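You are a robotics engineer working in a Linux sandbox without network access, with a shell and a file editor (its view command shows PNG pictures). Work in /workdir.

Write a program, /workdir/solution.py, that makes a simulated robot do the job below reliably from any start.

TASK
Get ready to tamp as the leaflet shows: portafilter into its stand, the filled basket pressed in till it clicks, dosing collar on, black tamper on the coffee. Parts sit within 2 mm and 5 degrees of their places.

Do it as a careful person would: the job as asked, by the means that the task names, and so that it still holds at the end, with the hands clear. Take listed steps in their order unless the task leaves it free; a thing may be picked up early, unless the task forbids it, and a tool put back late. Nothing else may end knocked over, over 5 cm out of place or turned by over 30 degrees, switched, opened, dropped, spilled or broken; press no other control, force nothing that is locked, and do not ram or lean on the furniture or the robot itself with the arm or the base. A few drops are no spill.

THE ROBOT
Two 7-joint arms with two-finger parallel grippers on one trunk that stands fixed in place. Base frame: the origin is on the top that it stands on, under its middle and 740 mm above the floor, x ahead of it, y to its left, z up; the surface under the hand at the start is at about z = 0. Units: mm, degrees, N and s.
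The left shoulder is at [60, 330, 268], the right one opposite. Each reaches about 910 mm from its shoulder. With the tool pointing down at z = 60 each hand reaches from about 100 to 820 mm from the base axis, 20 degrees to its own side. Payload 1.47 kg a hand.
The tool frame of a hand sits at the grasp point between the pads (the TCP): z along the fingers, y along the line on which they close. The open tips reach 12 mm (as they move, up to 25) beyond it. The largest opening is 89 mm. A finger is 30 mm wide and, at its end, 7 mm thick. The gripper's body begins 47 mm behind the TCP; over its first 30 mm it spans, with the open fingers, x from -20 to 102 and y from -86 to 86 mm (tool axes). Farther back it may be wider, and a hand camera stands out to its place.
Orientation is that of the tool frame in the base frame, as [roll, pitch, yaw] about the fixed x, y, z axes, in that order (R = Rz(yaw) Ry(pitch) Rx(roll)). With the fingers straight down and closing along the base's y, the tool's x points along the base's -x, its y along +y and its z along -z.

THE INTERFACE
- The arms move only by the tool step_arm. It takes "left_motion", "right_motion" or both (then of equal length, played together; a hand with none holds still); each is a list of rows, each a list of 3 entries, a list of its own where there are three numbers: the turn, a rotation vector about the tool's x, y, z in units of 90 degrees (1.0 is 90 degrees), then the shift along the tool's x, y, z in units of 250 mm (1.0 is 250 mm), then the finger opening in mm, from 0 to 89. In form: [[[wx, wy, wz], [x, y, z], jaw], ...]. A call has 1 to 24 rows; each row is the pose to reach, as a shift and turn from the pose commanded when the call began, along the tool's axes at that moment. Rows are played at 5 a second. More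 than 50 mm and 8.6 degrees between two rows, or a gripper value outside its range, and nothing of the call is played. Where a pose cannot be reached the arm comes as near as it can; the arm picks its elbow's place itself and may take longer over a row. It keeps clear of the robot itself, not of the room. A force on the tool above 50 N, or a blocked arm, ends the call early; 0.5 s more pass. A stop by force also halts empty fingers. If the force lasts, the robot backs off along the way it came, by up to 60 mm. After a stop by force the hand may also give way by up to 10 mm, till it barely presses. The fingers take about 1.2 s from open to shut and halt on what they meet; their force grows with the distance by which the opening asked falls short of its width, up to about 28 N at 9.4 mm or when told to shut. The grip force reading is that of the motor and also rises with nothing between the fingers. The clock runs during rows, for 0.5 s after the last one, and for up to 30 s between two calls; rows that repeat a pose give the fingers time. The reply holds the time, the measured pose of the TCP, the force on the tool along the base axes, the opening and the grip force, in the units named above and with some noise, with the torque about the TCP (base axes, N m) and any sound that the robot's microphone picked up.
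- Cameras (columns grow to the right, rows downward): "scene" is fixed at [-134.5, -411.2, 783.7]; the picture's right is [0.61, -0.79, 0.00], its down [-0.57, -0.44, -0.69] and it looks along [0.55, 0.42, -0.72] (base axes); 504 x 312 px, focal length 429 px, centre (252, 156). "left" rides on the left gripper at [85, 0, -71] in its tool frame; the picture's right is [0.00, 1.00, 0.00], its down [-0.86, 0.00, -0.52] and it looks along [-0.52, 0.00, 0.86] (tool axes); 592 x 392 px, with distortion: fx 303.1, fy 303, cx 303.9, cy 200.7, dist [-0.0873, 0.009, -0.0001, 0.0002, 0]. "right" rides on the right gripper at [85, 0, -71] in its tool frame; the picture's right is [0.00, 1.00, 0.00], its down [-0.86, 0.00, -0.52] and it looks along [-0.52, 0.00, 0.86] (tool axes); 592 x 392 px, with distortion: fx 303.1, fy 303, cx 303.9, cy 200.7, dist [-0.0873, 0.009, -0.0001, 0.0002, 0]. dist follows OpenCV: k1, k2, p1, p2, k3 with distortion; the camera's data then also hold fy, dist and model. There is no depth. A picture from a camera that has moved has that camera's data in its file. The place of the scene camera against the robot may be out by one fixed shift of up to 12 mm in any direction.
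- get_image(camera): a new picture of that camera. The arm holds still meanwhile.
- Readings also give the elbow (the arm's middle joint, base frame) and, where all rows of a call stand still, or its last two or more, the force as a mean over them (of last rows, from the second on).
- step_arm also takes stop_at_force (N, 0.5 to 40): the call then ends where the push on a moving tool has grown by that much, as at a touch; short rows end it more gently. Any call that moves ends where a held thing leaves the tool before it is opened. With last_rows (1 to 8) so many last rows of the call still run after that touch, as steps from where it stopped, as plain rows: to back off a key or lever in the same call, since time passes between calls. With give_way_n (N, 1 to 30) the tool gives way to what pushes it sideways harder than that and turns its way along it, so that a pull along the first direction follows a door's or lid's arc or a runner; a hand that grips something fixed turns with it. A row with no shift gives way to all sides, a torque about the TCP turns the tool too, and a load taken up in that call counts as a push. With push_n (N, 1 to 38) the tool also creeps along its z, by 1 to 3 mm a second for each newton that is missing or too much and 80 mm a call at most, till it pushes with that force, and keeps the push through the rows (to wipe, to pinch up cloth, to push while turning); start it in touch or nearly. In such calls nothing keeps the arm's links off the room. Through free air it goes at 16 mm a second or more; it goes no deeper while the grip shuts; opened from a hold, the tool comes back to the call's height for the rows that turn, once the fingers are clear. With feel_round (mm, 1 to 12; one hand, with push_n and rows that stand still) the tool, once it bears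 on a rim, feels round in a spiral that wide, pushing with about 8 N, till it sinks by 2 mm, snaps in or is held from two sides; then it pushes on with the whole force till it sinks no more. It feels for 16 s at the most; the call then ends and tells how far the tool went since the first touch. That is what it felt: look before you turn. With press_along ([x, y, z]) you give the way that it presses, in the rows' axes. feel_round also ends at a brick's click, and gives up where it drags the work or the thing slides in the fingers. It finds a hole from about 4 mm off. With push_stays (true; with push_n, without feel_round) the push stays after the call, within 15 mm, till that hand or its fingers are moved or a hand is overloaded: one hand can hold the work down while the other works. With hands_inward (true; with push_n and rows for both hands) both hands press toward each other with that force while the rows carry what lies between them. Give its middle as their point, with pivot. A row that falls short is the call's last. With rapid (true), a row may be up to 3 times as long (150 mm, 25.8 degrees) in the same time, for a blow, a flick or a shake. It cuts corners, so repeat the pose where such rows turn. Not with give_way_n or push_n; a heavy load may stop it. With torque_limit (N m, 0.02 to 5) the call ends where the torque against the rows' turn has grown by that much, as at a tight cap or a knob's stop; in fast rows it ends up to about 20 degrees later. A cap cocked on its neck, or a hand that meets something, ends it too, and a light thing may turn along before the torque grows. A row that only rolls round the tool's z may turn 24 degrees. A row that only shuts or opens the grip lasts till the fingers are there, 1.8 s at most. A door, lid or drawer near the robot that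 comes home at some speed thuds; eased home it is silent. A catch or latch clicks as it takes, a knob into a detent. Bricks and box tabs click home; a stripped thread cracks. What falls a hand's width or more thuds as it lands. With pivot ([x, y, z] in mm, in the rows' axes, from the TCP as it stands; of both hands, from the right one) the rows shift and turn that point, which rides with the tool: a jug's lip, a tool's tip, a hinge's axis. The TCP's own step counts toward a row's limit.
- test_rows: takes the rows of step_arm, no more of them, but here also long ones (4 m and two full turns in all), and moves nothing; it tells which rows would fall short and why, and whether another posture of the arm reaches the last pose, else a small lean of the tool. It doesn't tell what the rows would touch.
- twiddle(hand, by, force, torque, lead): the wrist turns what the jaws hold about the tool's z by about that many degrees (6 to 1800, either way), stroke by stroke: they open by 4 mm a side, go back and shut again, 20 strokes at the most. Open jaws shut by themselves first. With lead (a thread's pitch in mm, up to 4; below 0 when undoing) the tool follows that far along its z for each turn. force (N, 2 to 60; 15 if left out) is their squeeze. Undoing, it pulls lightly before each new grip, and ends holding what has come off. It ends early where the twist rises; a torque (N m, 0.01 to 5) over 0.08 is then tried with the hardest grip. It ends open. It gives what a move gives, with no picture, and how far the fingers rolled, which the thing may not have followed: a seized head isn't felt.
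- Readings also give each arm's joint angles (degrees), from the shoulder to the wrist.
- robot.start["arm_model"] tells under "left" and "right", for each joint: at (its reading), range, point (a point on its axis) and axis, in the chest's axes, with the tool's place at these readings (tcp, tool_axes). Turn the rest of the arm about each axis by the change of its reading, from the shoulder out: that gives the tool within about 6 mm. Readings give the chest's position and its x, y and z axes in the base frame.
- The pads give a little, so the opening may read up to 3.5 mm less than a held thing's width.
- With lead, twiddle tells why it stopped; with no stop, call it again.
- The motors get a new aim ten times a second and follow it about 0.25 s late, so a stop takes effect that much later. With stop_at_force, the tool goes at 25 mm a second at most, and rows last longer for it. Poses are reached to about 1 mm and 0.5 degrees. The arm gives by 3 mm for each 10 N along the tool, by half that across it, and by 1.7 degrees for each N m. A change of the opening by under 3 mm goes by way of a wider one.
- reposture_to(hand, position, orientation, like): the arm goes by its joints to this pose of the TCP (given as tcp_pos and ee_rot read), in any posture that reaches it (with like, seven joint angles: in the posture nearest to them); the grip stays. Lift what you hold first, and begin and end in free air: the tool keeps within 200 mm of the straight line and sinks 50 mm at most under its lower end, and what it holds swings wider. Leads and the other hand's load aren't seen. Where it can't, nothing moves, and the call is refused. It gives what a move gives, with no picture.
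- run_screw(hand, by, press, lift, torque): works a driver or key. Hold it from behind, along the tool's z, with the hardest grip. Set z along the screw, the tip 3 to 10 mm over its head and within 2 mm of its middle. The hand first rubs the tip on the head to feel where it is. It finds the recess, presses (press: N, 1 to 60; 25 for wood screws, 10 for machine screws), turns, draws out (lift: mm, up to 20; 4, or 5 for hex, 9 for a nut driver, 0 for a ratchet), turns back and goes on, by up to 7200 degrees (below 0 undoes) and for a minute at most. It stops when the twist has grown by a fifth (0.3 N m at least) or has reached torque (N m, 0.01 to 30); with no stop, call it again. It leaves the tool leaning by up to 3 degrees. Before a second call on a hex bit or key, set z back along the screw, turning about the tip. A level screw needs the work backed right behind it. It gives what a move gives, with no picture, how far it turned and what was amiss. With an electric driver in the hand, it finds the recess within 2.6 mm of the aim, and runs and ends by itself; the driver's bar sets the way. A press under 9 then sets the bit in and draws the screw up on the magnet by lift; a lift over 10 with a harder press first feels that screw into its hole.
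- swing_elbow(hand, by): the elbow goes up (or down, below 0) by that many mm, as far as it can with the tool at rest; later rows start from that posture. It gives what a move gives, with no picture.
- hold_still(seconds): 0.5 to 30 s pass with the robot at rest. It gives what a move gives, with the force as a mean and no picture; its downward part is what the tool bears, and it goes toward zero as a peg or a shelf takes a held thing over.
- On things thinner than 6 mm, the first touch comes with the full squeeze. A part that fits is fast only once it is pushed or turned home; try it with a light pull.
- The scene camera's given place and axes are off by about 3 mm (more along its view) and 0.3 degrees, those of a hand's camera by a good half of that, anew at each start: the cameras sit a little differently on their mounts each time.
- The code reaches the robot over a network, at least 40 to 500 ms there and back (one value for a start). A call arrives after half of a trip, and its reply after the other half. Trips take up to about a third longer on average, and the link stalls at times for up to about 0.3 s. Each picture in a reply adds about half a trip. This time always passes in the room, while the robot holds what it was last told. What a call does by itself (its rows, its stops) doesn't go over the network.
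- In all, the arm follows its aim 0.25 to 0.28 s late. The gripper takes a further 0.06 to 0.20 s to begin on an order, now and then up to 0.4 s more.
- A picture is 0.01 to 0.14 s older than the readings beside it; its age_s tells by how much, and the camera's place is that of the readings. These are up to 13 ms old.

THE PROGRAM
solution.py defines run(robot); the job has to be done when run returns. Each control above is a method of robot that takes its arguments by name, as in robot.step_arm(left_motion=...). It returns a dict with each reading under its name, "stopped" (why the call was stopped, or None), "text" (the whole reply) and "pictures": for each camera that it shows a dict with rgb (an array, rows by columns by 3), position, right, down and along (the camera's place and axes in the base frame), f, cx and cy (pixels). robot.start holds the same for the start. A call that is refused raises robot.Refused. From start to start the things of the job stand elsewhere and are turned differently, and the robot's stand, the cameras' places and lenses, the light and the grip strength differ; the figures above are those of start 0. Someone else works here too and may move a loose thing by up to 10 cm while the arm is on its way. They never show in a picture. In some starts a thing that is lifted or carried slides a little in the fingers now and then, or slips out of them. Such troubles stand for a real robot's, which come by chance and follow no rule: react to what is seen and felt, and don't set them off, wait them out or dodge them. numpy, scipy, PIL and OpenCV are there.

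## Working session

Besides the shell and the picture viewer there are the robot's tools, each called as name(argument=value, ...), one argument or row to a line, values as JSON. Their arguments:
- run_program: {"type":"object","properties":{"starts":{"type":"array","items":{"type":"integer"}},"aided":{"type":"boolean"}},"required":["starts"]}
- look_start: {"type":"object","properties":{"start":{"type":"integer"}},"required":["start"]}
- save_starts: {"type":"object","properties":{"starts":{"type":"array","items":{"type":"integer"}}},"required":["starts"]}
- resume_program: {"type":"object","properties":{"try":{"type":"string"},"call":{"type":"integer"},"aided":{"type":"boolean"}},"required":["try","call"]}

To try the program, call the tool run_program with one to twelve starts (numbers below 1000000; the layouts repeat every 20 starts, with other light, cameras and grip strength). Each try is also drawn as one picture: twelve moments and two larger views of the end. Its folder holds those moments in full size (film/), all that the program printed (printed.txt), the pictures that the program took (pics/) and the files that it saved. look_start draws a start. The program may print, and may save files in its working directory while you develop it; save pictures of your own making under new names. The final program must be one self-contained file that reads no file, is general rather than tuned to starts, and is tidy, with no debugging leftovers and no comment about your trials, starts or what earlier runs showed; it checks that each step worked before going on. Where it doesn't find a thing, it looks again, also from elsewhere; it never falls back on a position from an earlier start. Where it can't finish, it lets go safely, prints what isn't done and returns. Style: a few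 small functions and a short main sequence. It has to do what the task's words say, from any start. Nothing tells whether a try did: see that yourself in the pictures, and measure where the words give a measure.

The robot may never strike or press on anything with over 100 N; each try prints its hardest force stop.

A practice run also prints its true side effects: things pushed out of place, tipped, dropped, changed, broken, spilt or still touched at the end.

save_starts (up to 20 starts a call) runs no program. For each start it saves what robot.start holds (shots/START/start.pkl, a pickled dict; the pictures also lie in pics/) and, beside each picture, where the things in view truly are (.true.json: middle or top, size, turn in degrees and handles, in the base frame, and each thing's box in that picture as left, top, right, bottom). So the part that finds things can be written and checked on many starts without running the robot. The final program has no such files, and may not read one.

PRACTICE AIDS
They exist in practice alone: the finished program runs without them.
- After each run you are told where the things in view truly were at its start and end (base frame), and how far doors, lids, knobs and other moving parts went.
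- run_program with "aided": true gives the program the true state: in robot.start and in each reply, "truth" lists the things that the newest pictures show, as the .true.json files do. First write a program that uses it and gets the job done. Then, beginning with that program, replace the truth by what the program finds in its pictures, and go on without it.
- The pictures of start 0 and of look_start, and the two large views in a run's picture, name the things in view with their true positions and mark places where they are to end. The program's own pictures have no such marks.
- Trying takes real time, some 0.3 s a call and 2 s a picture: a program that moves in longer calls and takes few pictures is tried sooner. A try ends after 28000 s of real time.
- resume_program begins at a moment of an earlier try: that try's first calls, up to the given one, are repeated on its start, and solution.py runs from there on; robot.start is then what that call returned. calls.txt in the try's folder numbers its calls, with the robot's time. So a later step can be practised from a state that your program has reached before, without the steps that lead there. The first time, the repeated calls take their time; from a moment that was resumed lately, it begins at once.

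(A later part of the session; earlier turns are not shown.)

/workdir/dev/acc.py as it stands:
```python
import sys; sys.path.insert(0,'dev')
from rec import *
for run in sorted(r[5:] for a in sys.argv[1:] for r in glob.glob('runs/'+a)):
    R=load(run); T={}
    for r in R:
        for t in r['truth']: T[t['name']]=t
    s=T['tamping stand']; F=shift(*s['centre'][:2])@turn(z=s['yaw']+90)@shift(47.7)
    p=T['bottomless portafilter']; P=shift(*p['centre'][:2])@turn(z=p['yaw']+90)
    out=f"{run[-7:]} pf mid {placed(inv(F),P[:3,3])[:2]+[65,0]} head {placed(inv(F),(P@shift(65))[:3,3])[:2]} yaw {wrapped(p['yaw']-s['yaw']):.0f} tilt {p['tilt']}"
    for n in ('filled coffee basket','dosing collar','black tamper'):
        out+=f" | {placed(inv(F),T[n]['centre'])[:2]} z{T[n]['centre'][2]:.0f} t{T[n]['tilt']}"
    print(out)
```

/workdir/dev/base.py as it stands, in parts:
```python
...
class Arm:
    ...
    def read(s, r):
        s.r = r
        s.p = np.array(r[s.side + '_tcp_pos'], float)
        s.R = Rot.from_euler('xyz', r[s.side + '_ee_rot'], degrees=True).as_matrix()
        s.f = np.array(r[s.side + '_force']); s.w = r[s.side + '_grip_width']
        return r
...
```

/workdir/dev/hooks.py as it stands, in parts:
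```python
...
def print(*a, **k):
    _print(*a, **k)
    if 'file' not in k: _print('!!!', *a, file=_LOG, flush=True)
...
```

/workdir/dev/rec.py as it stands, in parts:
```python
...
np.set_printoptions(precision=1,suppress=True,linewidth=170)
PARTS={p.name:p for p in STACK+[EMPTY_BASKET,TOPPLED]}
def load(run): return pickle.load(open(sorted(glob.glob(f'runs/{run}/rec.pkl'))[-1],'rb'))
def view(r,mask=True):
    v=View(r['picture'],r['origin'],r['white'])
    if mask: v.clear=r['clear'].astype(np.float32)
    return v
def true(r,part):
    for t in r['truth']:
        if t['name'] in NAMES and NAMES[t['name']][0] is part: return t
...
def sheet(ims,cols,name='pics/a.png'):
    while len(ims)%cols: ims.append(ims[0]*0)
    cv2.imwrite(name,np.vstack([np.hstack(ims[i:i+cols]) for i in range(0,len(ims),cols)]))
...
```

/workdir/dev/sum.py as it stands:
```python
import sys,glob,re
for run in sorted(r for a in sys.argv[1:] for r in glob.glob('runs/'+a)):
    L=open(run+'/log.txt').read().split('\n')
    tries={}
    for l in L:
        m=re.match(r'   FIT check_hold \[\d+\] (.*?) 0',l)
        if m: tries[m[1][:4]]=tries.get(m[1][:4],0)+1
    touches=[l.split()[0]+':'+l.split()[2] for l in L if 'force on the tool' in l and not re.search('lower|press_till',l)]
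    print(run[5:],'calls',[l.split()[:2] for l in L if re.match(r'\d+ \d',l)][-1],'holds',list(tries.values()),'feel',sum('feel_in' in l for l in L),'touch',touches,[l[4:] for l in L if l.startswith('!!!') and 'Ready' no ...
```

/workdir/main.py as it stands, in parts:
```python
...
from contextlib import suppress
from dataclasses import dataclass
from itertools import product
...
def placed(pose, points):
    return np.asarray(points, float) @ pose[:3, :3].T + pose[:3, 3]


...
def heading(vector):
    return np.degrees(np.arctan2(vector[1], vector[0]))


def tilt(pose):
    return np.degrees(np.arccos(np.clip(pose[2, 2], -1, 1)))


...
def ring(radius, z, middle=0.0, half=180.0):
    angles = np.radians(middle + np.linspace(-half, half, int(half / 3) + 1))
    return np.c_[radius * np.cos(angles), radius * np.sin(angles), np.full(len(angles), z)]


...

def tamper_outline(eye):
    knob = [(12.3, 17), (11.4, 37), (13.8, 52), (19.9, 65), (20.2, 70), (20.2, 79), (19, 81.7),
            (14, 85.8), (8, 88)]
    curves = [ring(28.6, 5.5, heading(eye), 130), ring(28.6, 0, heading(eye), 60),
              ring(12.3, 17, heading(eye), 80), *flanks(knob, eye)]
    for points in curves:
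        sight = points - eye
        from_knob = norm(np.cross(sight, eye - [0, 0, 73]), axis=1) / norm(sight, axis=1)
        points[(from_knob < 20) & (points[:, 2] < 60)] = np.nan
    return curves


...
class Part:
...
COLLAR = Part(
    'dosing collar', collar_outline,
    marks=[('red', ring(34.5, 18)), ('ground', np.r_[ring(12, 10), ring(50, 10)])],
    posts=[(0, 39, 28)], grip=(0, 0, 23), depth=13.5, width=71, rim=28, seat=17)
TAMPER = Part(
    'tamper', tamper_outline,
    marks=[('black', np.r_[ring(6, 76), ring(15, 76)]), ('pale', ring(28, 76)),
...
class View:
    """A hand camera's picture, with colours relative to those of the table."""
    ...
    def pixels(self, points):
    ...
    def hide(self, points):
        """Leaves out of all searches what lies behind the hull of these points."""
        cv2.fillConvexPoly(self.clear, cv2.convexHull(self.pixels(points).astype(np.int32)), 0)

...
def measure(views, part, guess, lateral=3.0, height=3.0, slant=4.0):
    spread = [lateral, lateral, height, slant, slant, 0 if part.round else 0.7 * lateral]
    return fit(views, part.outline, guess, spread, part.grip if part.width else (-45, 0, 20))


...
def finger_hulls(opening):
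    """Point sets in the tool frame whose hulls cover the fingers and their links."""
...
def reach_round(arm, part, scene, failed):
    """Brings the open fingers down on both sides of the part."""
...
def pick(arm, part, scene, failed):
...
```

run_program(
  starts=[56,57,58,59,60,61,62,63,64,65,66,67],
  aided=true,
)

```text
start 56: the program ran to its end; ended at 331 s after 208 calls; force stops 0; side effects: none; picture: runs/023_start56/film.png
truly, at the start (base frame, mm): tamping stand middle [310.0, -34.0, 28.0], turned -78.0 degrees; bottomless portafilter middle [204.0, 223.0, 21.0], turned 21.0 degrees; dosing collar middle [357.0, -166.0, 22.0], turned -175.0 degrees; black tamper middle [410.0, -272.0, 52.0], turned 161.0 degrees; filled coffee basket middle [89.0, -210.0, 12.0], turned 8.0 degrees; tamping leaflet middle [560.0, -40.0, 133.0], turned -90.0 degrees; tamping fittings board middle [290.0, -240.0, 4.0], turned -90.0 degrees; tamping parts board middle [294.0, 176.0, 4.0], turned -93.0 degrees; empty filter basket middle [230.0, -188.0, 20.0], turned -90.0 degrees
truly, at the end (base frame, mm): tamping stand middle [310.0, -34.0, 28.0], turned -78.0 degrees; bottomless portafilter middle [293.0, -38.0, 53.0], turned -78.0 degrees; dosing collar middle [357.0, -24.0, 75.0], turned -177.0 degrees; black tamper middle [357.0, -23.0, 100.0], turned 173.0 degrees; filled coffee basket middle [356.0, -24.0, 56.0], turned 6.0 degrees; green t-shirt middle [202.0, 583.0, 44.0], its own corners (two of the hem, then the upper outer ends) [[194.0, 677.0, 4.0], [221.0, 573.0, 2.0], [73.0, 664.0, 12.0], [262.0, 652.0, 1.0]], the middle of its top edge [170.0, 473.0, 4.0], 12% lying open; tamping fittings board middle [290.0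, -240.0, 4.0], turned -90.0 degrees; empty filter basket middle [230.0, -188.0, 20.0], turned -90.0 degrees
Ready to tamp.

start 57: the program ran to its end; ended at 413 s after 260 calls; force stops 0; side effects: none; picture: runs/023_start57/film.png
truly, at the start (base frame, mm): tamping stand middle [282.0, 24.0, 28.0], turned -89.0 degrees; bottomless portafilter middle [303.0, 312.0, 21.0], turned 124.0 degrees; dosing collar middle [388.0, -95.0, 20.0], turned -91.0 degrees; black tamper middle [364.0, -202.0, 52.0], turned -157.0 degrees; filled coffee basket middle [195.0, -243.0, 20.0], turned -35.0 degrees; tamping leaflet middle [560.0, 10.0, 133.0], turned -90.0 degrees; tamping parts board middle [311.0, 229.0, 4.0], turned -83.0 degrees; empty filter basket middle [225.0, -133.0, 20.0], turned -90.0 degrees; tamping fittings board middle [285.0, -186.0, 4.0], turned -90.0 degrees
truly, at the end (base frame, mm): tamping stand middle [282.0, 24.0, 28.0], turned -89.0 degrees; bottomless portafilter middle [263.0, 23.0, 53.0], turned -88.0 degrees; dosing collar middle [328.0, 25.0, 75.0], turned -89.0 degrees; black tamper middle [328.0, 26.0, 100.0], turned -139.0 degrees; filled coffee basket middle [329.0, 25.0, 56.0], turned -33.0 degrees; green t-shirt middle [203.0, 633.0, 44.0], its own corners (two of the hem, then the upper outer ends) [[194.0, 727.0, 4.0], [222.0, 623.0, 2.0], [74.0, 714.0, 12.0], [262.0, 702.0, 1.0]], the middle of its top edge [170.0, 523.0, 4.0], 12% lying open; tamping parts board middle [311.0, 229.0, 4.0], turned -83.0 degrees; tamping fittings board middle [285.0, -186.0, 4.0], turned -90.0 degrees
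Ready to tamp.

start 58: the program ran to its end; ended at 752 s after 388 calls; force stops 0; side effects: none; picture: runs/023_start58/film.png
truly, at the start (base frame, mm): tamping stand middle [351.0, 10.0, 28.0], turned -91.0 degrees; bottomless portafilter middle [260.0, 335.0, 19.0], turned -9.0 degrees; dosing collar middle [223.0, -328.0, 18.0], turned -132.0 degrees; black tamper middle [470.0, -276.0, 52.0], turned -44.0 degrees; tamping leaflet middle [609.0, 24.0, 133.0], turned -88.0 degrees; tamping fittings board middle [359.0, -193.0, 4.0], turned -89.0 degrees; empty filter basket middle [298.0, -142.0, 20.0], turned -89.0 degrees; tamping parts board middle [347.0, 220.0, 4.0], turned -88.0 degrees
truly, at the end (base frame, mm): tamping stand middle [351.0, 10.0, 28.0], turned -91.0 degrees; bottomless portafilter middle [333.0, 9.0, 53.0], turned -91.0 degrees; dosing collar middle [399.0, 8.0, 75.0], turned 63.0 degrees; black tamper middle [399.0, 9.0, 100.0], turned -30.0 degrees; filled coffee basket middle [398.0, 8.0, 56.0], turned -63.0 degrees; green t-shirt middle [252.0, 633.0, 44.0], its own corners (two of the hem, then the upper outer ends) [[244.0, 727.0, 4.0], [271.0, 623.0, 2.0], [123.0, 714.0, 12.0], [312.0, 702.0, 1.0]], the middle of its top edge [220.0, 523.0, 4.0], 12% lying open; tamping parts board middle [347.0, 220.0, 4.0], turned -88.0 degrees; tamping fittings board middle [359.0, -193.0, 4.0], turned -89.0 degrees
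dosing collar: the dosing collar is not in the hand
dosing collar: the dosing collar is no longer where it was
dosing collar: cannot see how the dosing collar lies in the hand
dosing collar: the dosing collar is not in the hand
dosing collar: the dosing collar is not in the hand
dosing collar: the dosing collar is not in the hand
Ready to tamp.

start 59: the program ran to its end; ended at 354 s after 228 calls; force stops 0; side effects: none; picture: runs/023_start59/film.png
truly, at the start (base frame, mm): tamping stand middle [322.0, 18.0, 28.0], turned -83.0 degrees; bottomless portafilter middle [244.0, 324.0, 19.0], turned -37.0 degrees; dosing collar middle [426.0, -107.0, 22.0], turned -173.0 degrees; black tamper middle [426.0, -235.0, 52.0], turned -136.0 degrees; filled coffee basket middle [247.0, -264.0, 20.0], turned 95.0 degrees; empty filter basket middle [280.0, -138.0, 20.0], turned -90.0 degrees; tamping fittings board middle [340.0, -190.0, 4.0], turned -90.0 degrees; tamping leaflet middle [596.0, 80.0, 133.0], turned -94.0 degrees; tamping parts board middle [330.0, 228.0, 4.0], turned -89.0 degrees
truly, at the end (base frame, mm): tamping stand middle [322.0, 18.0, 28.0], turned -83.0 degrees; bottomless portafilter middle [306.0, 15.0, 53.0], turned -82.0 degrees; dosing collar middle [370.0, 23.0, 75.0], turned 179.0 degrees; black tamper middle [370.0, 24.0, 100.0], turned -113.0 degrees; filled coffee basket middle [370.0, 24.0, 56.0], turned 134.0 degrees; green t-shirt middle [253.0, 633.0, 44.0], its own corners (two of the hem, then the upper outer ends) [[244.0, 727.0, 4.0], [272.0, 623.0, 2.0], [124.0, 714.0, 12.0], [312.0, 702.0, 1.0]], the middle of its top edge [220.0, 523.0, 4.0], 12% lying open; tamping parts board middle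 [330.0, 228.0, 4.0], turned -89.0 degrees; tamping fittings board middle [340.0, -190.0, 4.0], turned -90.0 degrees
portafilter: the fingers do not get round the portafilter
Ready to tamp.

start 60: the program ran to its end; ended at 369 s after 235 calls; force stops 0; side effects: none; picture: runs/023_start60/film.png
truly, at the start (base frame, mm): tamping stand middle [353.0, 9.0, 28.0], turned -101.0 degrees; bottomless portafilter middle [325.0, 278.0, 21.0], turned -81.0 degrees; dosing collar middle [426.0, -137.0, 22.0], turned 150.0 degrees; black tamper middle [385.0, -313.0, 49.0], turned 158.0 degrees; filled coffee basket middle [260.0, -238.0, 20.0], turned -66.0 degrees; tamping leaflet middle [598.0, 1.0, 133.0], turned -92.0 degrees; tamping parts board middle [340.0, 210.0, 4.0], turned -90.0 degrees; tamping fittings board middle [340.0, -190.0, 4.0], turned -90.0 degrees; empty filter basket middle [280.0, -138.0, 20.0], turned -90.0 degrees
truly, at the end (base frame, mm): tamping stand middle [353.0, 9.0, 28.0], turned -101.0 degrees; bottomless portafilter middle [337.0, 12.0, 53.0], turned -101.0 degrees; dosing collar middle [401.0, 1.0, 75.0], turned 154.0 degrees; filled coffee basket middle [401.0, 0.0, 56.0], turned -108.0 degrees; green t-shirt middle [252.0, 633.0, 44.0], its own corners (two of the hem, then the upper outer ends) [[244.0, 727.0, 4.0], [271.0, 623.0, 2.0], [123.0, 714.0, 12.0], [312.0, 702.0, 1.0]], the middle of its top edge [220.0, 523.0, 4.0], 12% lying open; tamping parts board middle [340.0, 210.0, 4.0], turned -90.0 degrees; tamping fittings board middle [340.0, -190.0, 4.0], turned -90.0 degrees
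Ready to tamp.

start 61: the program ran to its end; ended at 380 s after 253 calls; force stops 0; side effects: none; picture: runs/023_start61/film.png
truly, at the start (base frame, mm): tamping stand middle [315.0, -39.0, 28.0], turned -89.0 degrees; bottomless portafilter middle [206.0, 101.0, 19.0], turned 76.0 degrees; dosing collar middle [398.0, -175.0, 22.0], turned -82.0 degrees; black tamper middle [411.0, -311.0, 52.0], turned 21.0 degrees; filled coffee basket middle [291.0, -364.0, 17.0], turned 129.0 degrees; tamping leaflet middle [612.0, -130.0, 133.0], turned -88.0 degrees; tamping parts board middle [340.0, 157.0, 4.0], turned -98.0 degrees; tamping fittings board middle [350.0, -232.0, 4.0], turned -82.0 degrees; empty filter basket middle [284.0, -188.0, 20.0], turned -82.0 degrees
truly, at the end (base frame, mm): tamping stand middle [315.0, -39.0, 28.0], turned -89.0 degrees; bottomless portafilter middle [298.0, -39.0, 53.0], turned -89.0 degrees; dosing collar middle [363.0, -38.0, 75.0], turned -81.0 degrees; black tamper middle [363.0, -38.0, 100.0], turned 39.0 degrees; filled coffee basket middle [363.0, -38.0, 56.0], turned 146.0 degrees; green t-shirt middle [252.0, 583.0, 44.0], its own corners (two of the hem, then the upper outer ends) [[244.0, 677.0, 4.0], [271.0, 573.0, 2.0], [123.0, 664.0, 12.0], [312.0, 652.0, 1.0]], the middle of its top edge [220.0, 473.0, 4.0], 12% lying open; tamping fittings board middle [350.0, -232.0, 4.0], turned -82.0 degrees; empty filter basket middle [284.0, -188.0, 20.0], turned -82.0 degrees
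Ready to tamp.

start 62: the program ran to its end; ended at 511 s after 257 calls; force stops 0; side effects: none; picture: runs/023_start62/film.png
truly, at the start (base frame, mm): tamping stand middle [302.0, 57.0, 28.0], turned -77.0 degrees; bottomless portafilter middle [310.0, 247.0, 21.0], turned 105.0 degrees; dosing collar middle [331.0, -114.0, 22.0], turned 3.0 degrees; black tamper middle [283.0, -280.0, 44.0], turned -132.0 degrees; filled coffee basket middle [173.0, -214.0, 20.0], turned 99.0 degrees; tamping leaflet middle [550.0, 51.0, 133.0], turned -90.0 degrees; tamping fittings board middle [290.0, -140.0, 4.0], turned -90.0 degrees; empty filter basket middle [230.0, -88.0, 20.0], turned -90.0 degrees; tamping parts board middle [294.0, 273.0, 4.0], turned -84.0 degrees
truly, at the end (base frame, mm): tamping stand middle [302.0, 57.0, 28.0], turned -77.0 degrees; bottomless portafilter middle [286.0, 53.0, 53.0], turned -76.0 degrees; dosing collar middle [349.0, 69.0, 75.0], turned -3.0 degrees; black tamper middle [349.0, 70.0, 100.0], turned -104.0 degrees; filled coffee basket middle [349.0, 69.0, 56.0], turned 96.0 degrees; tamping parts board middle [295.0, 271.0, 4.0], turned -84.0 degrees
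dosing collar: the dosing collar is no longer where it was
dosing collar: the dosing collar is not in the hand
Ready to tamp.

start 63: the program ran to its end; ended at 304 s after 195 calls; force stops 0; side effects: none; picture: runs/023_start63/film.png
truly, at the start (base frame, mm): tamping stand middle [277.0, -30.0, 28.0], turned -88.0 degrees; bottomless portafilter middle [292.0, 274.0, 19.0], turned 23.0 degrees; dosing collar middle [181.0, -351.0, 20.0], turned -158.0 degrees; black tamper middle [394.0, -335.0, 52.0], turned -105.0 degrees; filled coffee basket middle [293.0, -310.0, 20.0], turned -21.0 degrees; tamping leaflet middle [545.0, -36.0, 133.0], turned -90.0 degrees; tamping fittings board middle [290.0, -257.0, 4.0], turned -92.0 degrees; empty filter basket middle [232.0, -203.0, 20.0], turned -92.0 degrees; tamping parts board middle [285.0, 159.0, 4.0], turned -95.0 degrees
truly, at the end (base frame, mm): tamping stand middle [277.0, -30.0, 28.0], turned -88.0 degrees; bottomless portafilter middle [259.0, -32.0, 53.0], turned -88.0 degrees; dosing collar middle [323.0, -31.0, 75.0], turned -156.0 degrees; black tamper middle [323.0, -30.0, 100.0], turned -88.0 degrees; filled coffee basket middle [324.0, -30.0, 56.0], turned -20.0 degrees; green t-shirt middle [203.0, 583.0, 44.0], its own corners (two of the hem, then the upper outer ends) [[194.0, 677.0, 4.0], [222.0, 573.0, 2.0], [74.0, 664.0, 12.0], [262.0, 652.0, 1.0]], the middle of its top edge [170.0, 473.0, 4.0], 12% lying open; tamping fittings board middle [290.0, -257.0, 4.0], turned -92.0 degrees; empty filter basket middle [232.0, -203.0, 20.0], turned -92.0 degrees
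Ready to tamp.

start 64: the program ran to its end; ended at 373 s after 199 calls; force stops 0; side effects: none; picture: runs/023_start64/film.png
truly, at the start (base frame, mm): tamping stand middle [265.0, 8.0, 28.0], turned -97.0 degrees; bottomless portafilter middle [229.0, 282.0, 21.0], turned -38.0 degrees; dosing collar middle [391.0, -150.0, 22.0], turned 104.0 degrees; black tamper middle [292.0, -313.0, 49.0], turned 47.0 degrees; filled coffee basket middle [183.0, -315.0, 17.0], turned -139.0 degrees; tamping leaflet middle [569.0, -50.0, 133.0], turned -91.0 degrees; tamping fittings board middle [290.0, -190.0, 4.0], turned -90.0 degrees; tamping parts board middle [309.0, 215.0, 4.0], turned -90.0 degrees; empty filter basket middle [230.0, -138.0, 20.0], turned -90.0 degrees
truly, at the end (base frame, mm): tamping stand middle [265.0, 8.0, 28.0], turned -97.0 degrees; bottomless portafilter middle [247.0, 9.0, 53.0], turned -97.0 degrees; dosing collar middle [311.0, 1.0, 75.0], turned 97.0 degrees; black tamper middle [312.0, 1.0, 100.0], turned 71.0 degrees; filled coffee basket middle [311.0, 1.0, 56.0], turned -144.0 degrees; green t-shirt middle [203.0, 633.0, 44.0], its own corners (two of the hem, then the upper outer ends) [[194.0, 727.0, 4.0], [222.0, 623.0, 2.0], [74.0, 714.0, 12.0], [262.0, 702.0, 1.0]], the middle of its top edge [170.0, 523.0, 4.0], 12% lying open; tamping parts board middle [309.0, 215.0, 4.0], turned -90.0 degrees; tamping fittings board middle [290.0, -190.0, 4.0], turned -90.0 degrees
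Ready to tamp.

start 65: the program ran to its end; ended at 379 s after 218 calls; force stops 0; side effects: none; picture: runs/023_start65/film.png
truly, at the start (base frame, mm): tamping stand middle [323.0, 3.0, 28.0], turned -87.0 degrees; bottomless portafilter middle [302.0, 178.0, 21.0], turned 55.0 degrees; dosing collar middle [186.0, -155.0, 19.0], turned -3.0 degrees; black tamper middle [399.0, -352.0, 44.0], turned -98.0 degrees; filled coffee basket middle [203.0, -273.0, 18.0], turned -102.0 degrees; tamping leaflet middle [595.0, 10.0, 133.0], turned -92.0 degrees; tamping parts board middle [335.0, 208.0, 4.0], turned -90.0 degrees; tamping fittings board middle [340.0, -190.0, 4.0], turned -90.0 degrees; empty filter basket middle [280.0, -138.0, 20.0], turned -90.0 degrees
truly, at the end (base frame, mm): tamping stand middle [323.0, 3.0, 28.0], turned -87.0 degrees; bottomless portafilter middle [306.0, 2.0, 53.0], turned -85.0 degrees; dosing collar middle [370.0, 8.0, 75.0], turned 2.0 degrees; black tamper middle [371.0, 8.0, 100.0], turned -78.0 degrees; filled coffee basket middle [371.0, 7.0, 56.0], turned -49.0 degrees; green t-shirt middle [252.0, 633.0, 44.0], its own corners (two of the hem, then the upper outer ends) [[244.0, 727.0, 4.0], [271.0, 623.0, 2.0], [123.0, 714.0, 12.0], [312.0, 702.0, 1.0]], the middle of its top edge [220.0, 523.0, 4.0], 12% lying open; tamping parts board middle [335.0, 208.0, 4.0], turned -90.0 degrees; tamping fittings board middle [340.0, -190.0, 4.0], turned -90.0 degrees
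Ready to tamp.

start 66: the program ran to its end; ended at 324 s after 228 calls; force stops 0; side effects: none; picture: runs/023_start66/film.png
truly, at the start (base frame, mm): tamping stand middle [336.0, 113.0, 28.0], turned -88.0 degrees; bottomless portafilter middle [273.0, 329.0, 21.0], turned -37.0 degrees; dosing collar middle [343.0, -173.0, 22.0], turned -114.0 degrees; black tamper middle [491.0, -176.0, 48.0], turned -50.0 degrees; filled coffee basket middle [225.0, -152.0, 20.0], turned 126.0 degrees; tamping fittings board middle [341.0, -90.0, 4.0], turned -89.0 degrees; empty filter basket middle [280.0, -39.0, 20.0], turned -89.0 degrees; tamping leaflet middle [614.0, 95.0, 133.0], turned -88.0 degrees; tamping parts board middle [340.0, 310.0, 4.0], turned -90.0 degrees
truly, at the end (base frame, mm): tamping stand middle [336.0, 113.0, 28.0], turned -88.0 degrees; bottomless portafilter middle [319.0, 113.0, 53.0], turned -87.0 degrees; dosing collar middle [385.0, 116.0, 75.0], turned -96.0 degrees; black tamper middle [385.0, 116.0, 100.0], turned -47.0 degrees; filled coffee basket middle [385.0, 116.0, 56.0], turned 130.0 degrees; tamping parts board middle [340.0, 310.0, 4.0], turned -90.0 degrees
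Ready to tamp.

start 67: the program ran to its end; ended at 399 s after 254 calls; force stops 0; side effects: none; picture: runs/023_start67/film.png
truly, at the start (base frame, mm): tamping stand middle [301.0, 6.0, 28.0], turned 103.0 degrees; bottomless portafilter middle [240.0, 248.0, 21.0], turned 26.0 degrees; dosing collar middle [430.0, -167.0, 22.0], turned 41.0 degrees; black tamper middle [341.0, -304.0, 52.0], turned -163.0 degrees; filled coffee basket middle [218.0, -299.0, 20.0], turned 178.0 degrees; tamping fittings board middle [350.0, -209.0, 4.0], turned -95.0 degrees; tamping leaflet middle [608.0, -17.0, 133.0], turned -93.0 degrees; empty filter basket middle [295.0, -152.0, 20.0], turned -95.0 degrees; tamping parts board middle [332.0, 227.0, 4.0], turned -83.0 degrees
truly, at the end (base frame, mm): tamping stand middle [301.0, 6.0, 28.0], turned 103.0 degrees; bottomless portafilter middle [319.0, 9.0, 53.0], turned 103.0 degrees; dosing collar middle [255.0, -5.0, 75.0], turned 37.0 degrees; black tamper middle [256.0, -5.0, 100.0], turned -138.0 degrees; filled coffee basket middle [255.0, -5.0, 56.0], turned 176.0 degrees; green t-shirt middle [252.0, 633.0, 44.0], its own corners (two of the hem, then the upper outer ends) [[244.0, 727.0, 4.0], [271.0, 623.0, 2.0], [123.0, 714.0, 12.0], [312.0, 702.0, 1.0]], the middle of its top edge [220.0, 523.0, 4.0], 12% lying open; tamping parts board middle [332.0, 227.0, 4.0], turned -83.0 degrees; tamping fittings board middle [350.0, -209.0, 4.0], turned -95.0 degrees
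Ready to tamp.
```

```bash
cd /workdir; python3 dev/acc.py '023_*'; python3 dev/sum.py '023_*' | cut -c1-130; cat > dev/short.sh <<'E'
#!/bin/sh
grep -v -E "survey\.|withdraw|CAL|test_rows" runs/$1/log.txt | sed -e 's/ J  */ /; s/stopped in row \([0-9]*\) ([a-z]* hand): the/STOP\1/; s/force on the tool changed.*muc.\? /touch /; s/\.glide//; s/, /,/g; s/pick.reach_round.//'
E
chmod +x dev/short.sh; dev/short.sh 023_start58 | grep -v -E "SEARCH.*(stand|basket|tamper)" | awk '/FIT hover_over.*collar/{f=1} f' | cut -c1-150 | head -78
```

```text
start56 pf mid [-0.2 -0.4] head [-0.2 -0.4] yaw 0 tilt 0 | [-0.6  0.2] z56 t0 | [0.4 0. ] z75 t0 | [0.6 1. ] z100 t0
start57 pf mid [-1.7 -0.7] head [-1.7  0.5] yaw 1 tilt 0 | [-0.7  0.2] z56 t0 | [-1.7  0.2] z75 t0 | [-1.7  1.2] z100 t0
start58 pf mid [-0.7 -1.3] head [-0.7 -1.3] yaw 0 tilt 0 | [-0.7 -1.2] z56 t0 | [ 0.3 -1.2] z75 t0 | [ 0.3 -0.2] z100 t0
start59 pf mid [ 1.1 -1. ] head [1.  0.1] yaw 1 tilt 0 | [0.7 0.1] z56 t0 | [ 0.6 -0.9] z75 t0 | [0.7 0.1] z100 t0
start60 pf mid [ 1.  -0.1] head [ 1.  -0.1] yaw 0 tilt 0 | [1.1 0.3] z56 t0 | [0.9 1.3] z75 t0 | [0.9 1.3] z100 t0
start61 pf mid [0.3 0.3] head [0.3 0.3] yaw 0 tilt 0 | [0.3 0.2] z56 t0 | [0.3 0.2] z75 t0 | [0.3 0.2] z100 t0
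start62 pf mid [ 0.8 -0.3] head [0.8 0.8] yaw 1 tilt 0 | [0.8 1.1] z56 t0 | [0.8 1.1] z75 t0 | [1.  2.1] z100 t0
start63 pf mid [-0.8 -1.4] head [-0.8 -1.4] yaw 0 tilt 0 | [-0.7 -1.6] z56 t0 | [-1.8 -2.6] z75 t0 | [-1.7 -1.6] z100 t0
start64 pf mid [-0.7 -1.2] head [-0.7 -1.2] yaw 0 tilt 0 | [-1.2 -1.3] z56 t0 | [-1.2 -1.3] z75 t0 | [-0.2 -1.2] z100 t0
start65 pf mid [ 0.3 -0.1] head [0.2 2.2] yaw 2 tilt 0 | [0.4 1.5] z56 t0 | [-0.5  2.5] z75 t0 | [0.5 2.5] z100 t0
start66 pf mid [0.3 0.6] head [0.3 1.7] yaw 1 tilt 0 | [1.4 1.3] z56 t0 | [1.4 1.3] z75 t0 | [1.4 1.3] z100 t0
start67 pf mid [-0.9  1.1] head [-0.9  1.1] yaw 0 tilt 0 | [-0.4  0.4] z56 t0 | [-0.4  0.4] z75 t0 | [-1.4  0.6] z100 t0
023_start56 calls ['208', '330.6'] holds [7, 7, 5, 5] feel 0 touch [] [] OK
023_start57 calls ['260', '413.3'] holds [7, 9, 5, 5] feel 0 touch [] [] OK
023_start58 calls ['388', '751.9'] holds [7, 5, 12, 5] feel 0 touch [] ['dosing collar: the dosing collar is not in the hand', 'do
023_start59 calls ['228', '353.7'] holds [6, 8, 5, 5] feel 0 touch [] ['portafilter: the fingers do not get round the portafilter'
023_start60 calls ['235', '368.6'] holds [6, 5, 5, 5] feel 0 touch [] [] OK
023_start61 calls ['253', '379.7'] holds [7, 5, 5, 5] feel 1 touch [] [] OK
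023_start62 calls ['257', '510.4'] holds [6, 7, 6, 5] feel 0 touch [] ['dosing collar: the dosing collar is no longer where it was
023_start63 calls ['195', '304.0'] holds [6, 5, 5, 5] feel 0 touch [] [] OK
023_start64 calls ['199', '372.9'] holds [6, 5, 5, 5] feel 0 touch [] [] OK
023_start65 calls ['218', '379.1'] holds [8, 5, 5, 5] feel 0 touch [] [] OK
023_start66 calls ['228', '323.7'] holds [6, 6, 5, 5] feel 0 touch [] [] OK
023_start67 calls ['254', '399.1'] holds [6, 8, 5, 5] feel 0 touch [] [] OK
   FIT hover_over [25] dosing collar 1.25 [ 222.3 -327.5    3.3] tilt 5.2 moved [0.4 1.6] ERR [-1.4 -0.5 -0.8  0.  -0.8]
136 250.6 descend r [232.0,-332.8,76.2] [-175.6,13.1,1.0] F [-0.5,-0.9,0.0] w 88.5 
   FIT reach_round [26] dosing collar 0.60 [ 223.1 -327.     4.1] tilt 5.8 moved [1.2 1. ] ERR [-0.6 -0.3  0.   0.  -0.2]
   FIT reach_round [25,26] dosing collar 0.56 [ 222.3 -327.     3.5] tilt 5.7 moved [0.5 0.8] ERR [-1.3 -0.3 -0.6  0.  -0.3]
139 255.0 descend r [223.8,-330.5,39.2] [-175.2,13.3,1.1] F [-0.5,1.3,0.1] w 88.5 
140 257.3 pick.set_jaw r [223.9,-330.7,39.5] [-174.8,13.5,1.2] F [0.0,0.1,0.7] w 72.1 
   FIT check_hold [27] dosing collar 0.50 [ 223.8 -327.5    4.2] tilt 5.8 moved [1.7 0.1] ERR [ 0.1  0.3  0.1  0.  -0.2]
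143 261.8 pick.rise r [224.2,-329.4,150.3] [-174.8,13.5,1.2] F [-0.4,0.4,-0.6] w 72.1 
   FIT check_hold [28] dosing collar 0.61 [ 224.4 -326.2  114.8] tilt 6.0 moved [0.2 0.2] ERR [-0.3 -0.4 -0.3  0.  -0. ]
146 265.7 aim.travel.carry r [286.6,-295.1,157.4] [-176.7,13.9,19.1] F [-0.8,-0.5,0.5] w 71.5 
147 266.8 aim.travel.carry r [286.7,-295.0,157.8] [-176.6,13.8,19.4] F [0.0,-0.1,0.0] w 1.6 STOP2 held thing left the tool; the comma ['heard: thud']
!!! dosing collar: the dosing collar is not in the hand
   SEARCH [29,30] dosing collar [ 148.3 -425.9    3.5] ERR [  -3.7   -0.6    3.4    0.  -174.8]
159 297.5 hover_over.travel r [151.0,-426.9,164.3] [177.3,19.4,-61.0] F [-0.5,0.9,0.2] w 89.0 [-48,-53,-1,166,1,86,12]  
   FIT hover_over [31] dosing collar 1.19 [ 150.7 -422.9    0.7] tilt 0.6 moved [4.7 5.1] ERR [  -1.2    1.1    0.7    0.  -179.4]
163 304.6 descend r [161.0,-440.8,71.0] [179.5,24.4,-60.2] F [0.2,-0.1,-0.7] w 89.0 
   FIT reach_round [32] dosing collar 0.34 [ 152.7 -422.6    0.1] tilt 2.2 moved [2.1 1.6] ERR [   1.2    1.4    0.1    0.  -177.8]
!!! dosing collar: the dosing collar is no longer where it was
   SEARCH [33,34] dosing collar [ 147.3 -423.6    2.6] ERR [  -4.9    0.6    2.6    0.  -178.7]
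176 333.6 hover_over.travel r [150.0,-426.0,163.2] [180.0,18.6,-44.8] F [0.6,0.6,-0.3] w 89.0 [-46,-54,0,167,0,86,-1]  
   FIT hover_over [35] dosing collar 1.17 [ 151.1 -423.3    0.9] tilt 0.8 moved [4.1 0.8] ERR [  -1.     0.9    0.9    0.  -179.2]
180 340.9 descend r [163.0,-434.2,71.8] [179.7,19.1,-45.0] F [-0.5,-0.1,0.2] w 89.0 
   FIT reach_round [36] dosing collar 0.36 [ 149.5 -421.7   -0.4] tilt 4.5 moved [2.6 5.3] ERR [  -1.8    1.4   -0.5    0.  -175.5]
   FIT reach_round [35,36] dosing collar 0.34 [ 150.3 -422.4    0.6] tilt 2.3 moved [1.2 2.9] ERR [  -1.2    1.3    0.6    0.  -177.7]
183 345.5 descend r [155.0,-426.2,35.8] [179.3,22.3,-45.2] F [0.3,0.5,0.2] w 89.0 
184 347.5 pick.set_jaw r [155.3,-426.4,36.1] [179.3,22.2,-45.2] F [0.4,-0.9,0.3] w 76.8 
   FIT check_hold [37] dosing collar 0.34 [ 149.2 -420.8   -1.2] tilt 3.8 moved [2.7 1.5] ERR [  -2.     2.8   -1.3    0.  -176.2]
!!! dosing collar: cannot see how the dosing collar lies in the hand
187 353.6 put_back.rise r [155.2,-426.4,230.3] [178.9,22.0,-45.4] F [-0.5,1.1,-0.1] w 0.3 STOP13 held thing left the tool; the comm ['heard: thud']
!!! dosing collar: the dosing collar is not in the hand
   SEARCH [38,39] dosing collar None
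   SEARCH [40,41] dosing collar None
   SEARCH [42,43] dosing collar None
   SEARCH [44,45] dosing collar [  40.7 -584.2    4.3] ERR [0.6 1.6 4.3 0.  1. ]
222 441.0 hover_over.travel r [39.9,-583.2,166.0] [179.5,2.9,90.0] F [-0.9,0.4,0.9] w 88.5 [-106,-45,10,165,10,58,167]  
   FIT hover_over [46] dosing collar 1.43 [  39.6 -585.6    1.7] tilt 0.2 moved [3.1 1. ] ERR [-0.3  0.4  1.7  0.   0.2]
226 447.9 descend r [40.1,-581.5,76.2] [-179.7,3.7,90.3] F [0.0,-0.2,0.1] w 88.5 
   FIT reach_round [47] dosing collar 0.61 [  39.5 -586.     0.1] tilt 0.1 moved [1.7 0.3] ERR [-0.5  0.   0.1  0.   0.1]
   FIT reach_round [46,47] dosing collar 0.60 [  39.5 -585.4    0.9] tilt 0.2 moved [0.9 0.2] ERR [-0.5  0.5  0.9  0.   0.2]
229 452.6 descend r [39.2,-584.2,37.2] [-179.7,3.7,90.3] F [-1.0,0.1,0.3] w 88.5 
230 454.8 pick.set_jaw r [39.2,-584.5,37.7] [-179.7,3.8,90.3] F [0.6,-0.2,0.3] w 71.6 
   FIT check_hold [48] dosing collar 0.63 [  39.  -586.3   -0.1] tilt 0.1 moved [1.3 0.3] ERR [-0.  -0.3 -0.1  0.   0.1]
233 459.3 pick.rise r [40.4,-584.8,151.9] [-179.7,3.7,90.3] F [-0.8,-0.4,-0.3] w 71.6 
   FIT check_hold [49] dosing collar 0.66 [  40. -587.  114.] tilt 0.2 moved [0.5 0.3] ERR [ 0.   0.  -0.   0.   0.2]
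236 465.6 aim.travel.carry r [215.8,-584.3,158.0] [-178.6,2.4,-178.8] F [-0.5,-0.5,-0.8] w 71.6 
237 469.5 aim.travel.carry r [373.9,-474.5,163.6] [-178.6,0.9,-88.9] F [0.8,0.7,-0.2] w 71.6 
238 473.0 aim.travel.carry r [435.7,-312.6,167.6] [-179.7,0.7,-17.4] F [-0.1,2.7,-0.8] w 0.1 STOP14 held thing left the tool; the comm ['heard: thud']
!!! dosing collar: the dosing collar is not in the hand
   SEARCH [50,51] dosing collar None
   SEARCH [52,53] dosing collar [ 404.8 -351.7    4.7] ERR [-2.3  0.9  4.7  0.   1.5]
258 524.0 hover_over.travel r [400.8,-352.6,165.4] [-178.7,-16.2,-0.4] F [0.8,0.0,0.1] w 88.9 [-5,-32,0,162,4,34,-8]  
   FIT hover_over [54] dosing collar 1.59 [ 406.6 -353.1    3. ] tilt 0.6 moved [2.9 1.1] ERR [-0.5 -0.2  3.   0.   0.6]
262 531.1 descend r [392.1,-353.8,75.8] [-179.5,-16.6,-0.3] F [0.1,0.2,0.7] w 88.9 
   FIT reach_round [55] dosing collar 0.64 [ 406.8 -352.6    1.4] tilt 0.6 moved [1.7 0. ] ERR [-0.3  0.3  1.4  0.   0.6]
   FIT reach_round [54,55] dosing collar 0.66 [ 406.5 -352.9    0.8] tilt 0.2 moved [2.3 0.5] ERR [-0.5  0.1  0.8  0.   0.2]
265 535.8 descend r [402.8,-352.8,37.5] [-179.8,-16.2,-0.2] F [-0.2,-0.7,0.8] w 88.9 
266 538.0 pick.set_jaw r [402.6,-352.9,37.4] [-179.9,-16.2,-0.2] F [-2.0,-0.2,2.5] w 72.8 
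   FIT check_hold [56] dosing collar 0.66 [ 407.  -353.     0.5] tilt 0.4 moved [0.6 0.2] ERR [-0.1  0.   0.5  0.   0.4]
269 542.6 pick.rise r [403.0,-351.8,151.5] [-179.9,-16.2,-0.1] F [-0.4,0.3,-0.9] w 72.8 
   FIT check_hold [57] dosing collar 0.71 [ 407.6 -352.5  114.4] tilt 0.2 moved [0.2 0.3] ERR [-0.4 -0.5  0.4  0.   0.2]
272 546.6 aim.travel.carry r [416.8,-262.3,151.8] [-179.0,-13.9,-0.3] F [0.0,-0.2,-0.5] w 72.8 
273 547.8 aim.travel.carry r [416.6,-261.9,151.4] [-179.0,-14.0,-0.3] F [-0.4,-1.1,-0.3] w 72.8 
274 548.9 aim.travel.carry r [416.7,-261.9,151.5] [-179.0,-14.0,-0.3] F [0.1,0.4,-0.1] w 72.8 
275 550.0 aim.travel.carry r [416.7,-261.9,151.4] [-179.0,-14.0,-0.3] F [0.3,-0.6,-0.6] w 72.8 
276 551.0 aim.travel.carry r [416.7,-261.9,151.5] [-179.0,-14.0,-0.3] F [0.2,-0.3,-0.6] w 72.8 
277 552.9 aim.travel.carry r [407.1,-167.1,151.5] [-179.4,-13.0,-0.3] F [0.1,-0.2,0.3] w 72.8 
278 554.0 aim.travel.carry r [407.2,-167.7,151.2] [-179.4,-13.0,-0.4] F [-0.7,-0.5,-0.8] w 72.8 
279 555.1 aim.travel.carry r [407.2,-167.6,151.2] [-179.4,-13.0,-0.4] F [0.1,-0.5,0.0] w 72.8 
280 556.3 aim.travel.carry r [407.2,-167.7,151.2] [-179.4,-13.0,-0.4] F [-0.1,-0.9,-0.2] w 72.8 
281 557.3 aim.travel.carry r [407.2,-167.7,151.2] [-179.4,-13.0,-0.4] F [0.2,0.1,-0.2] w 72.8 
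282 559.6 aim.travel.carry r [373.7,-74.7,152.5] [179.6,-13.5,-0.5] F [-0.1,-0.9,0.5] w 3.1 STOP5 held thing left the tool; the comma ['heard: thud']
!!! dosing collar: the dosing collar is not in the hand
   SEARCH [58,59] dosing collar [ 406.9 -107.6    4.2] ERR [-0.1  3.4 -3.8  0.   0.4]
294 593.4 hover_over.travel r [406.8,-108.1,165.8] [179.9,-0.3,150.2] F [0.3,-0.4,0.0] w 88.3 [31,-6,1,135,1,52,-118]  
   FIT hover_over [60] dosing collar 1.46 [ 408.  -111.2    4.7] tilt 0.7 moved [3.9 1.1] ERR [ 0.9 -0.1 -3.3  0.   0.7]
298 600.4 descend r [407.2,-110.6,78.6] [-179.4,0.4,150.1] F [-0.1,1.2,-0.2] w 88.3 
   FIT reach_round [61] dosing collar 0.59 [ 407.9 -111.4    5.9] tilt 0.7 moved [1.2 0.3] ERR [ 0.8 -0.3 -2.1  0.   0.7]
   FIT reach_round [60,61] dosing collar 0.61 [ 408.  -111.4    5.7] tilt 0.7 moved [1.  0.3] ERR [ 0.9 -0.3 -2.3  0.   0.7]
```

```bash
cd /workdir; dev/short.sh 023_start59 | grep -v -E "SEARCH.*(stand|basket|tamper|collar)" | cut -c1-250 | head -16
```

```text
   SEARCH [0,1] portafilter [283.9 376.8   0.9] ERR [ 0.7  1.8 -2.2 -0.3 -1.1]
15 34.0 hover_over.travel l [241.1,321.8,156.6] [178.6,6.4,52.7] F [-0.3,0.0,-0.9] w 88.9 [-5,-61,1,172,7,72,46]  
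   FIT hover_over [2] portafilter 1.46 [283.2 374.8   1.1] tilt 4.2 moved [2.1 1.3] ERR [ 0.1  0.1 -1.  -0.1  0.2]
19 39.7 descend l [242.2,325.8,71.0] [177.8,7.6,52.6] F [-0.2,0.1,0.1] w 49.8 
   FIT reach_round [3] portafilter 0.64 [283.1 375.6   3.6] tilt 3.6 moved [2.6 1.6] ERR [ 0.3  0.6  1.6 -0.1 -0.4]
   FIT reach_round [2,3] portafilter 0.60 [283.1 375.5   3.6] tilt 2.5 moved [2.6 2. ] ERR [ 0.1  0.2  0.3 -0.1 -1.5]
22 42.5 descend l [241.4,324.4,63.4] [178.2,7.4,52.7] F [1.5,-1.6,0.9] w 49.8 ["left hand out of reach,approached as far as the arm can: row 1 (row 1: the arm would meet the robot's body; short by 5.0 mm and 0.0 degrees)"]
23 43.3 descend l [240.9,323.9,62.0] [178.1,7.4,52.7] F [0.3,0.0,-0.2] w 49.8 ["left hand out of reach,approached as far as the arm can: row 1 (row 1: the arm would meet the robot's body; short by 14.0 mm and 1.0 degrees)"]
24 44.2 descend l [241.0,323.9,62.1] [178.1,7.4,52.7] F [0.4,-0.1,-0.3] w 49.8 ["left hand out of reach,approached as far as the arm can: row 1 (row 1: the arm would meet the robot's body; short by 13.0 mm and 1.0 degrees)"]
25 45.1 descend l [241.0,323.9,62.1] [178.1,7.4,52.7] F [0.3,-0.2,0.0] w 49.8 ["left hand out of reach,approached as far as the arm can: row 1 (row 1: the arm would meet the robot's body; short by 14.0 mm and 1.0 degrees)"]
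26 46.0 descend l [241.0,323.9,62.1] [178.1,7.4,52.7] F [0.1,1.0,0.4] w 49.8 ["left hand out of reach,approached as far as the arm can: row 1 (row 1: the arm would meet the robot's body; short by 14.0 mm and 1.0 degrees)"]
!!! portafilter: the fingers do not get round the portafilter
30 53.9 hover_over.travel l [240.7,317.3,159.3] [-174.7,-1.7,52.9] F [0.0,-0.1,0.6] w 88.9 [8,-60,1,171,-3,73,62]  
   FIT hover_over [4] portafilter 1.54 [283.3 375.1   2.7] tilt 4.4 moved [1.  1.9] ERR [ 0.5  0.3  1.2 -0.   0.4]
34 59.7 descend l [242.9,316.0,73.9] [-175.5,-0.3,53.0] F [0.0,-0.7,1.1] w 50.1 
   FIT reach_round [5] portafilter 0.68 [283.3 375.2   4.5] tilt 3.4 moved [1.8 1.1] ERR [ 0.3  0.2  2.2 -0.2 -0.6]
```

```bash
cd /workdir; cat > dev/t_up.py <<'E'
import sys; sys.path.insert(0,'dev')
from rec import *
R=load('023_start58'); ims=[]
for i,j in ((35,0),(36,0),(37,0),(46,0),(47,0),(48,0)):
    r=R[i]; v=view(r); t=true(r,COLLAR); c=v.pixels(np.array(t['centre'],float)).astype(int); h=int(46*303/norm(t['centre']-v.origin))
    im=(255*(r['picture']['rgb'][...,::-1]/255.)**.7).astype(np.uint8); im=cv2.copyMakeBorder(im,200,200,200,200,0)
    ims.append(cv2.resize(im[200+c[1]-h:200+c[1]+h,200+c[0]-h:200+c[0]+h],(380,380),interpolation=cv2.INTER_CUBIC))
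sheet(ims,3)
E
python3 dev/t_up.py
```

```text
(no output)
```

View /workdir/pics/a.png

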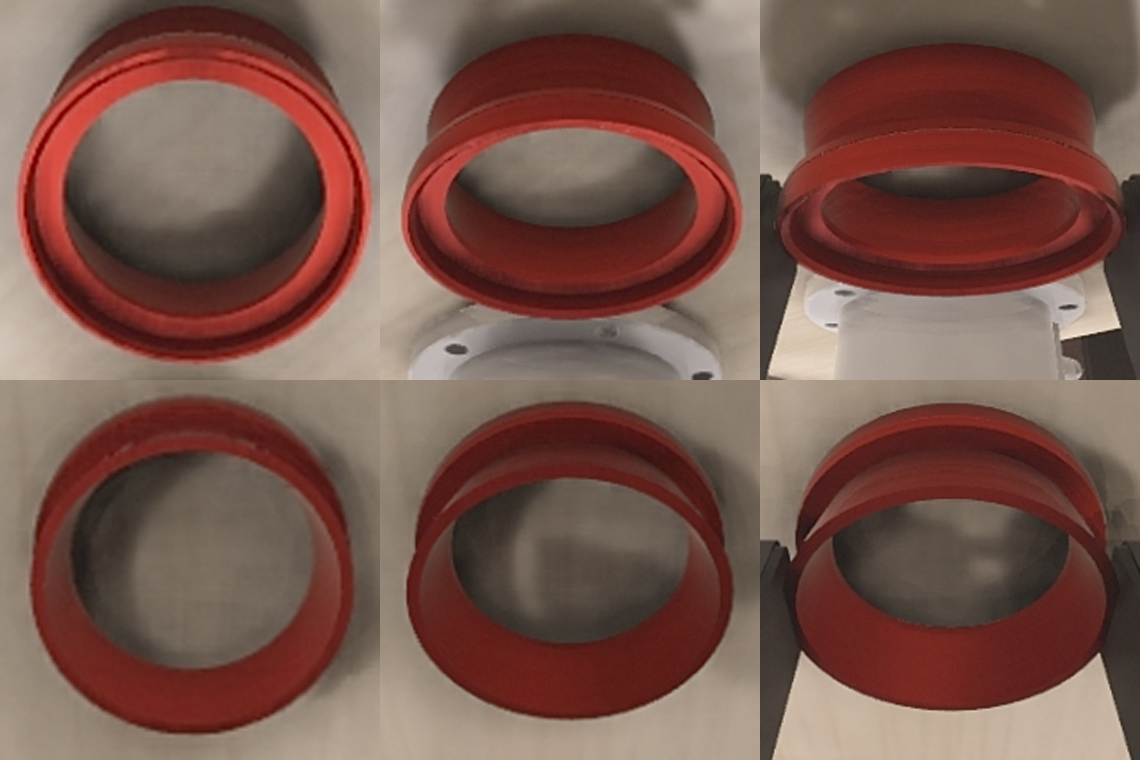

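```bash
cd /workdir; python3 - <<'E'
s=open('main.py').read()
def rep(a,b,n=1):
    global s
    assert s.count(a)==n,(s.count(a),a)
    s=s.replace(a,b)
rep('''def tamper_outline(eye):''','''def upturned_outline(eye):
    return [ring(38.3, 28), ring(29.8, 21.3, heading(eye), 110), ring(36.4, 0, heading(eye), 55),
            ring(33.4, 0, heading(-eye), 45)]


def tamper_outline(eye):''')
rep('''TAMPER = Part(
''','''UPTURNED = replace(COLLAR, name='upturned collar', outline=upturned_outline, width=76)
TAMPER = Part(
''')
rep('import dataclass','import dataclass, replace')
open('main.py','w').write(s)
E
sed -i 's/EMPTY_BASKET,TOPPLED\]/EMPTY_BASKET,TOPPLED,UPTURNED]/' dev/rec.py
cat > dev/t_up2.py <<'E'
import sys; sys.path.insert(0,'dev')
from rec import *
res={}
for run in sorted(r[5:] for a in sys.argv[1:] for r in glob.glob('runs/'+a)):
    R=load(run)
    for i,r in enumerate(R):
        f=[f for f in r['fits'] if f['part']=='dosing collar']
        if not f or r['who'] not in ('hover_over','pick','reach_round','check_hold'): continue
        t=true(r,COLLAR)
        if t is None or norm(f[0]['pose'][:2,3]-t['centre'][:2])>12: continue
        v=View(r['picture'],r['origin'],r['white'])
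        for h in finger_hulls(r['width']): v.hide(placed(r['pose'],h))
        g=f[0]['guess']; a,b=[measure([v],p,g,3.5,3,5) for p in (COLLAR,UPTURNED)]
        up=t['tilt']>90
        res.setdefault((r['who'].replace('reach_round','pick'),up),[]).append((a[1],b[1]))
        if up: print(run,i,r['who'],'%.2f %.2f'%(a[1],b[1]),placed(b[0],[0,0,14])-t['centre'],round(tilt(b[0]),1))
np.set_printoptions(precision=2)
for k,x in res.items():
    x=np.array(x); print(k,len(x),'upright',x[:,0].min().round(2),x[:,0].mean().round(2),'upturned',x[:,1].mean().round(2),x[:,1].max().round(2),'margins',np.sort(x[:,0]-x[:,1])[:4])
E
python3 dev/t_up2.py '023_*' '021_*' '018_*'
```

```text
023_start58 31 hover_over 0.43 0.65 [-0.7  1.1 -1.5] 2.9
023_start58 32 reach_round 0.34 0.63 [-0.3  0.5 -0.1] 0.9
023_start58 35 hover_over 0.40 0.61 [-1.   0.9 -1.3] 1.3
023_start58 36 reach_round 0.38 0.68 [-0.1  0.5 -0.3] 0.1
023_start58 37 check_hold 0.33 0.48 [0.4 0.4 0.3] 0.7
('hover_over', False) 43 upright 0.52 0.65 upturned 0.45 0.51 margins [0.05 0.08 0.08 0.1 ]
('pick', False) 39 upright 0.51 0.66 upturned 0.4 0.52 margins [0.08 0.15 0.17 0.18]
('check_hold', False) 216 upright 0.47 0.67 upturned 0.38 0.6 margins [0.11 0.12 0.12 0.13]
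('hover_over', True) 2 upright 0.4 0.41 upturned 0.63 0.65 margins [-0.23 -0.21]
('pick', True) 2 upright 0.34 0.36 upturned 0.65 0.68 margins [-0.31 -0.28]
('check_hold', True) 1 upright 0.33 0.33 upturned 0.48 0.48 margins [-0.15]
```

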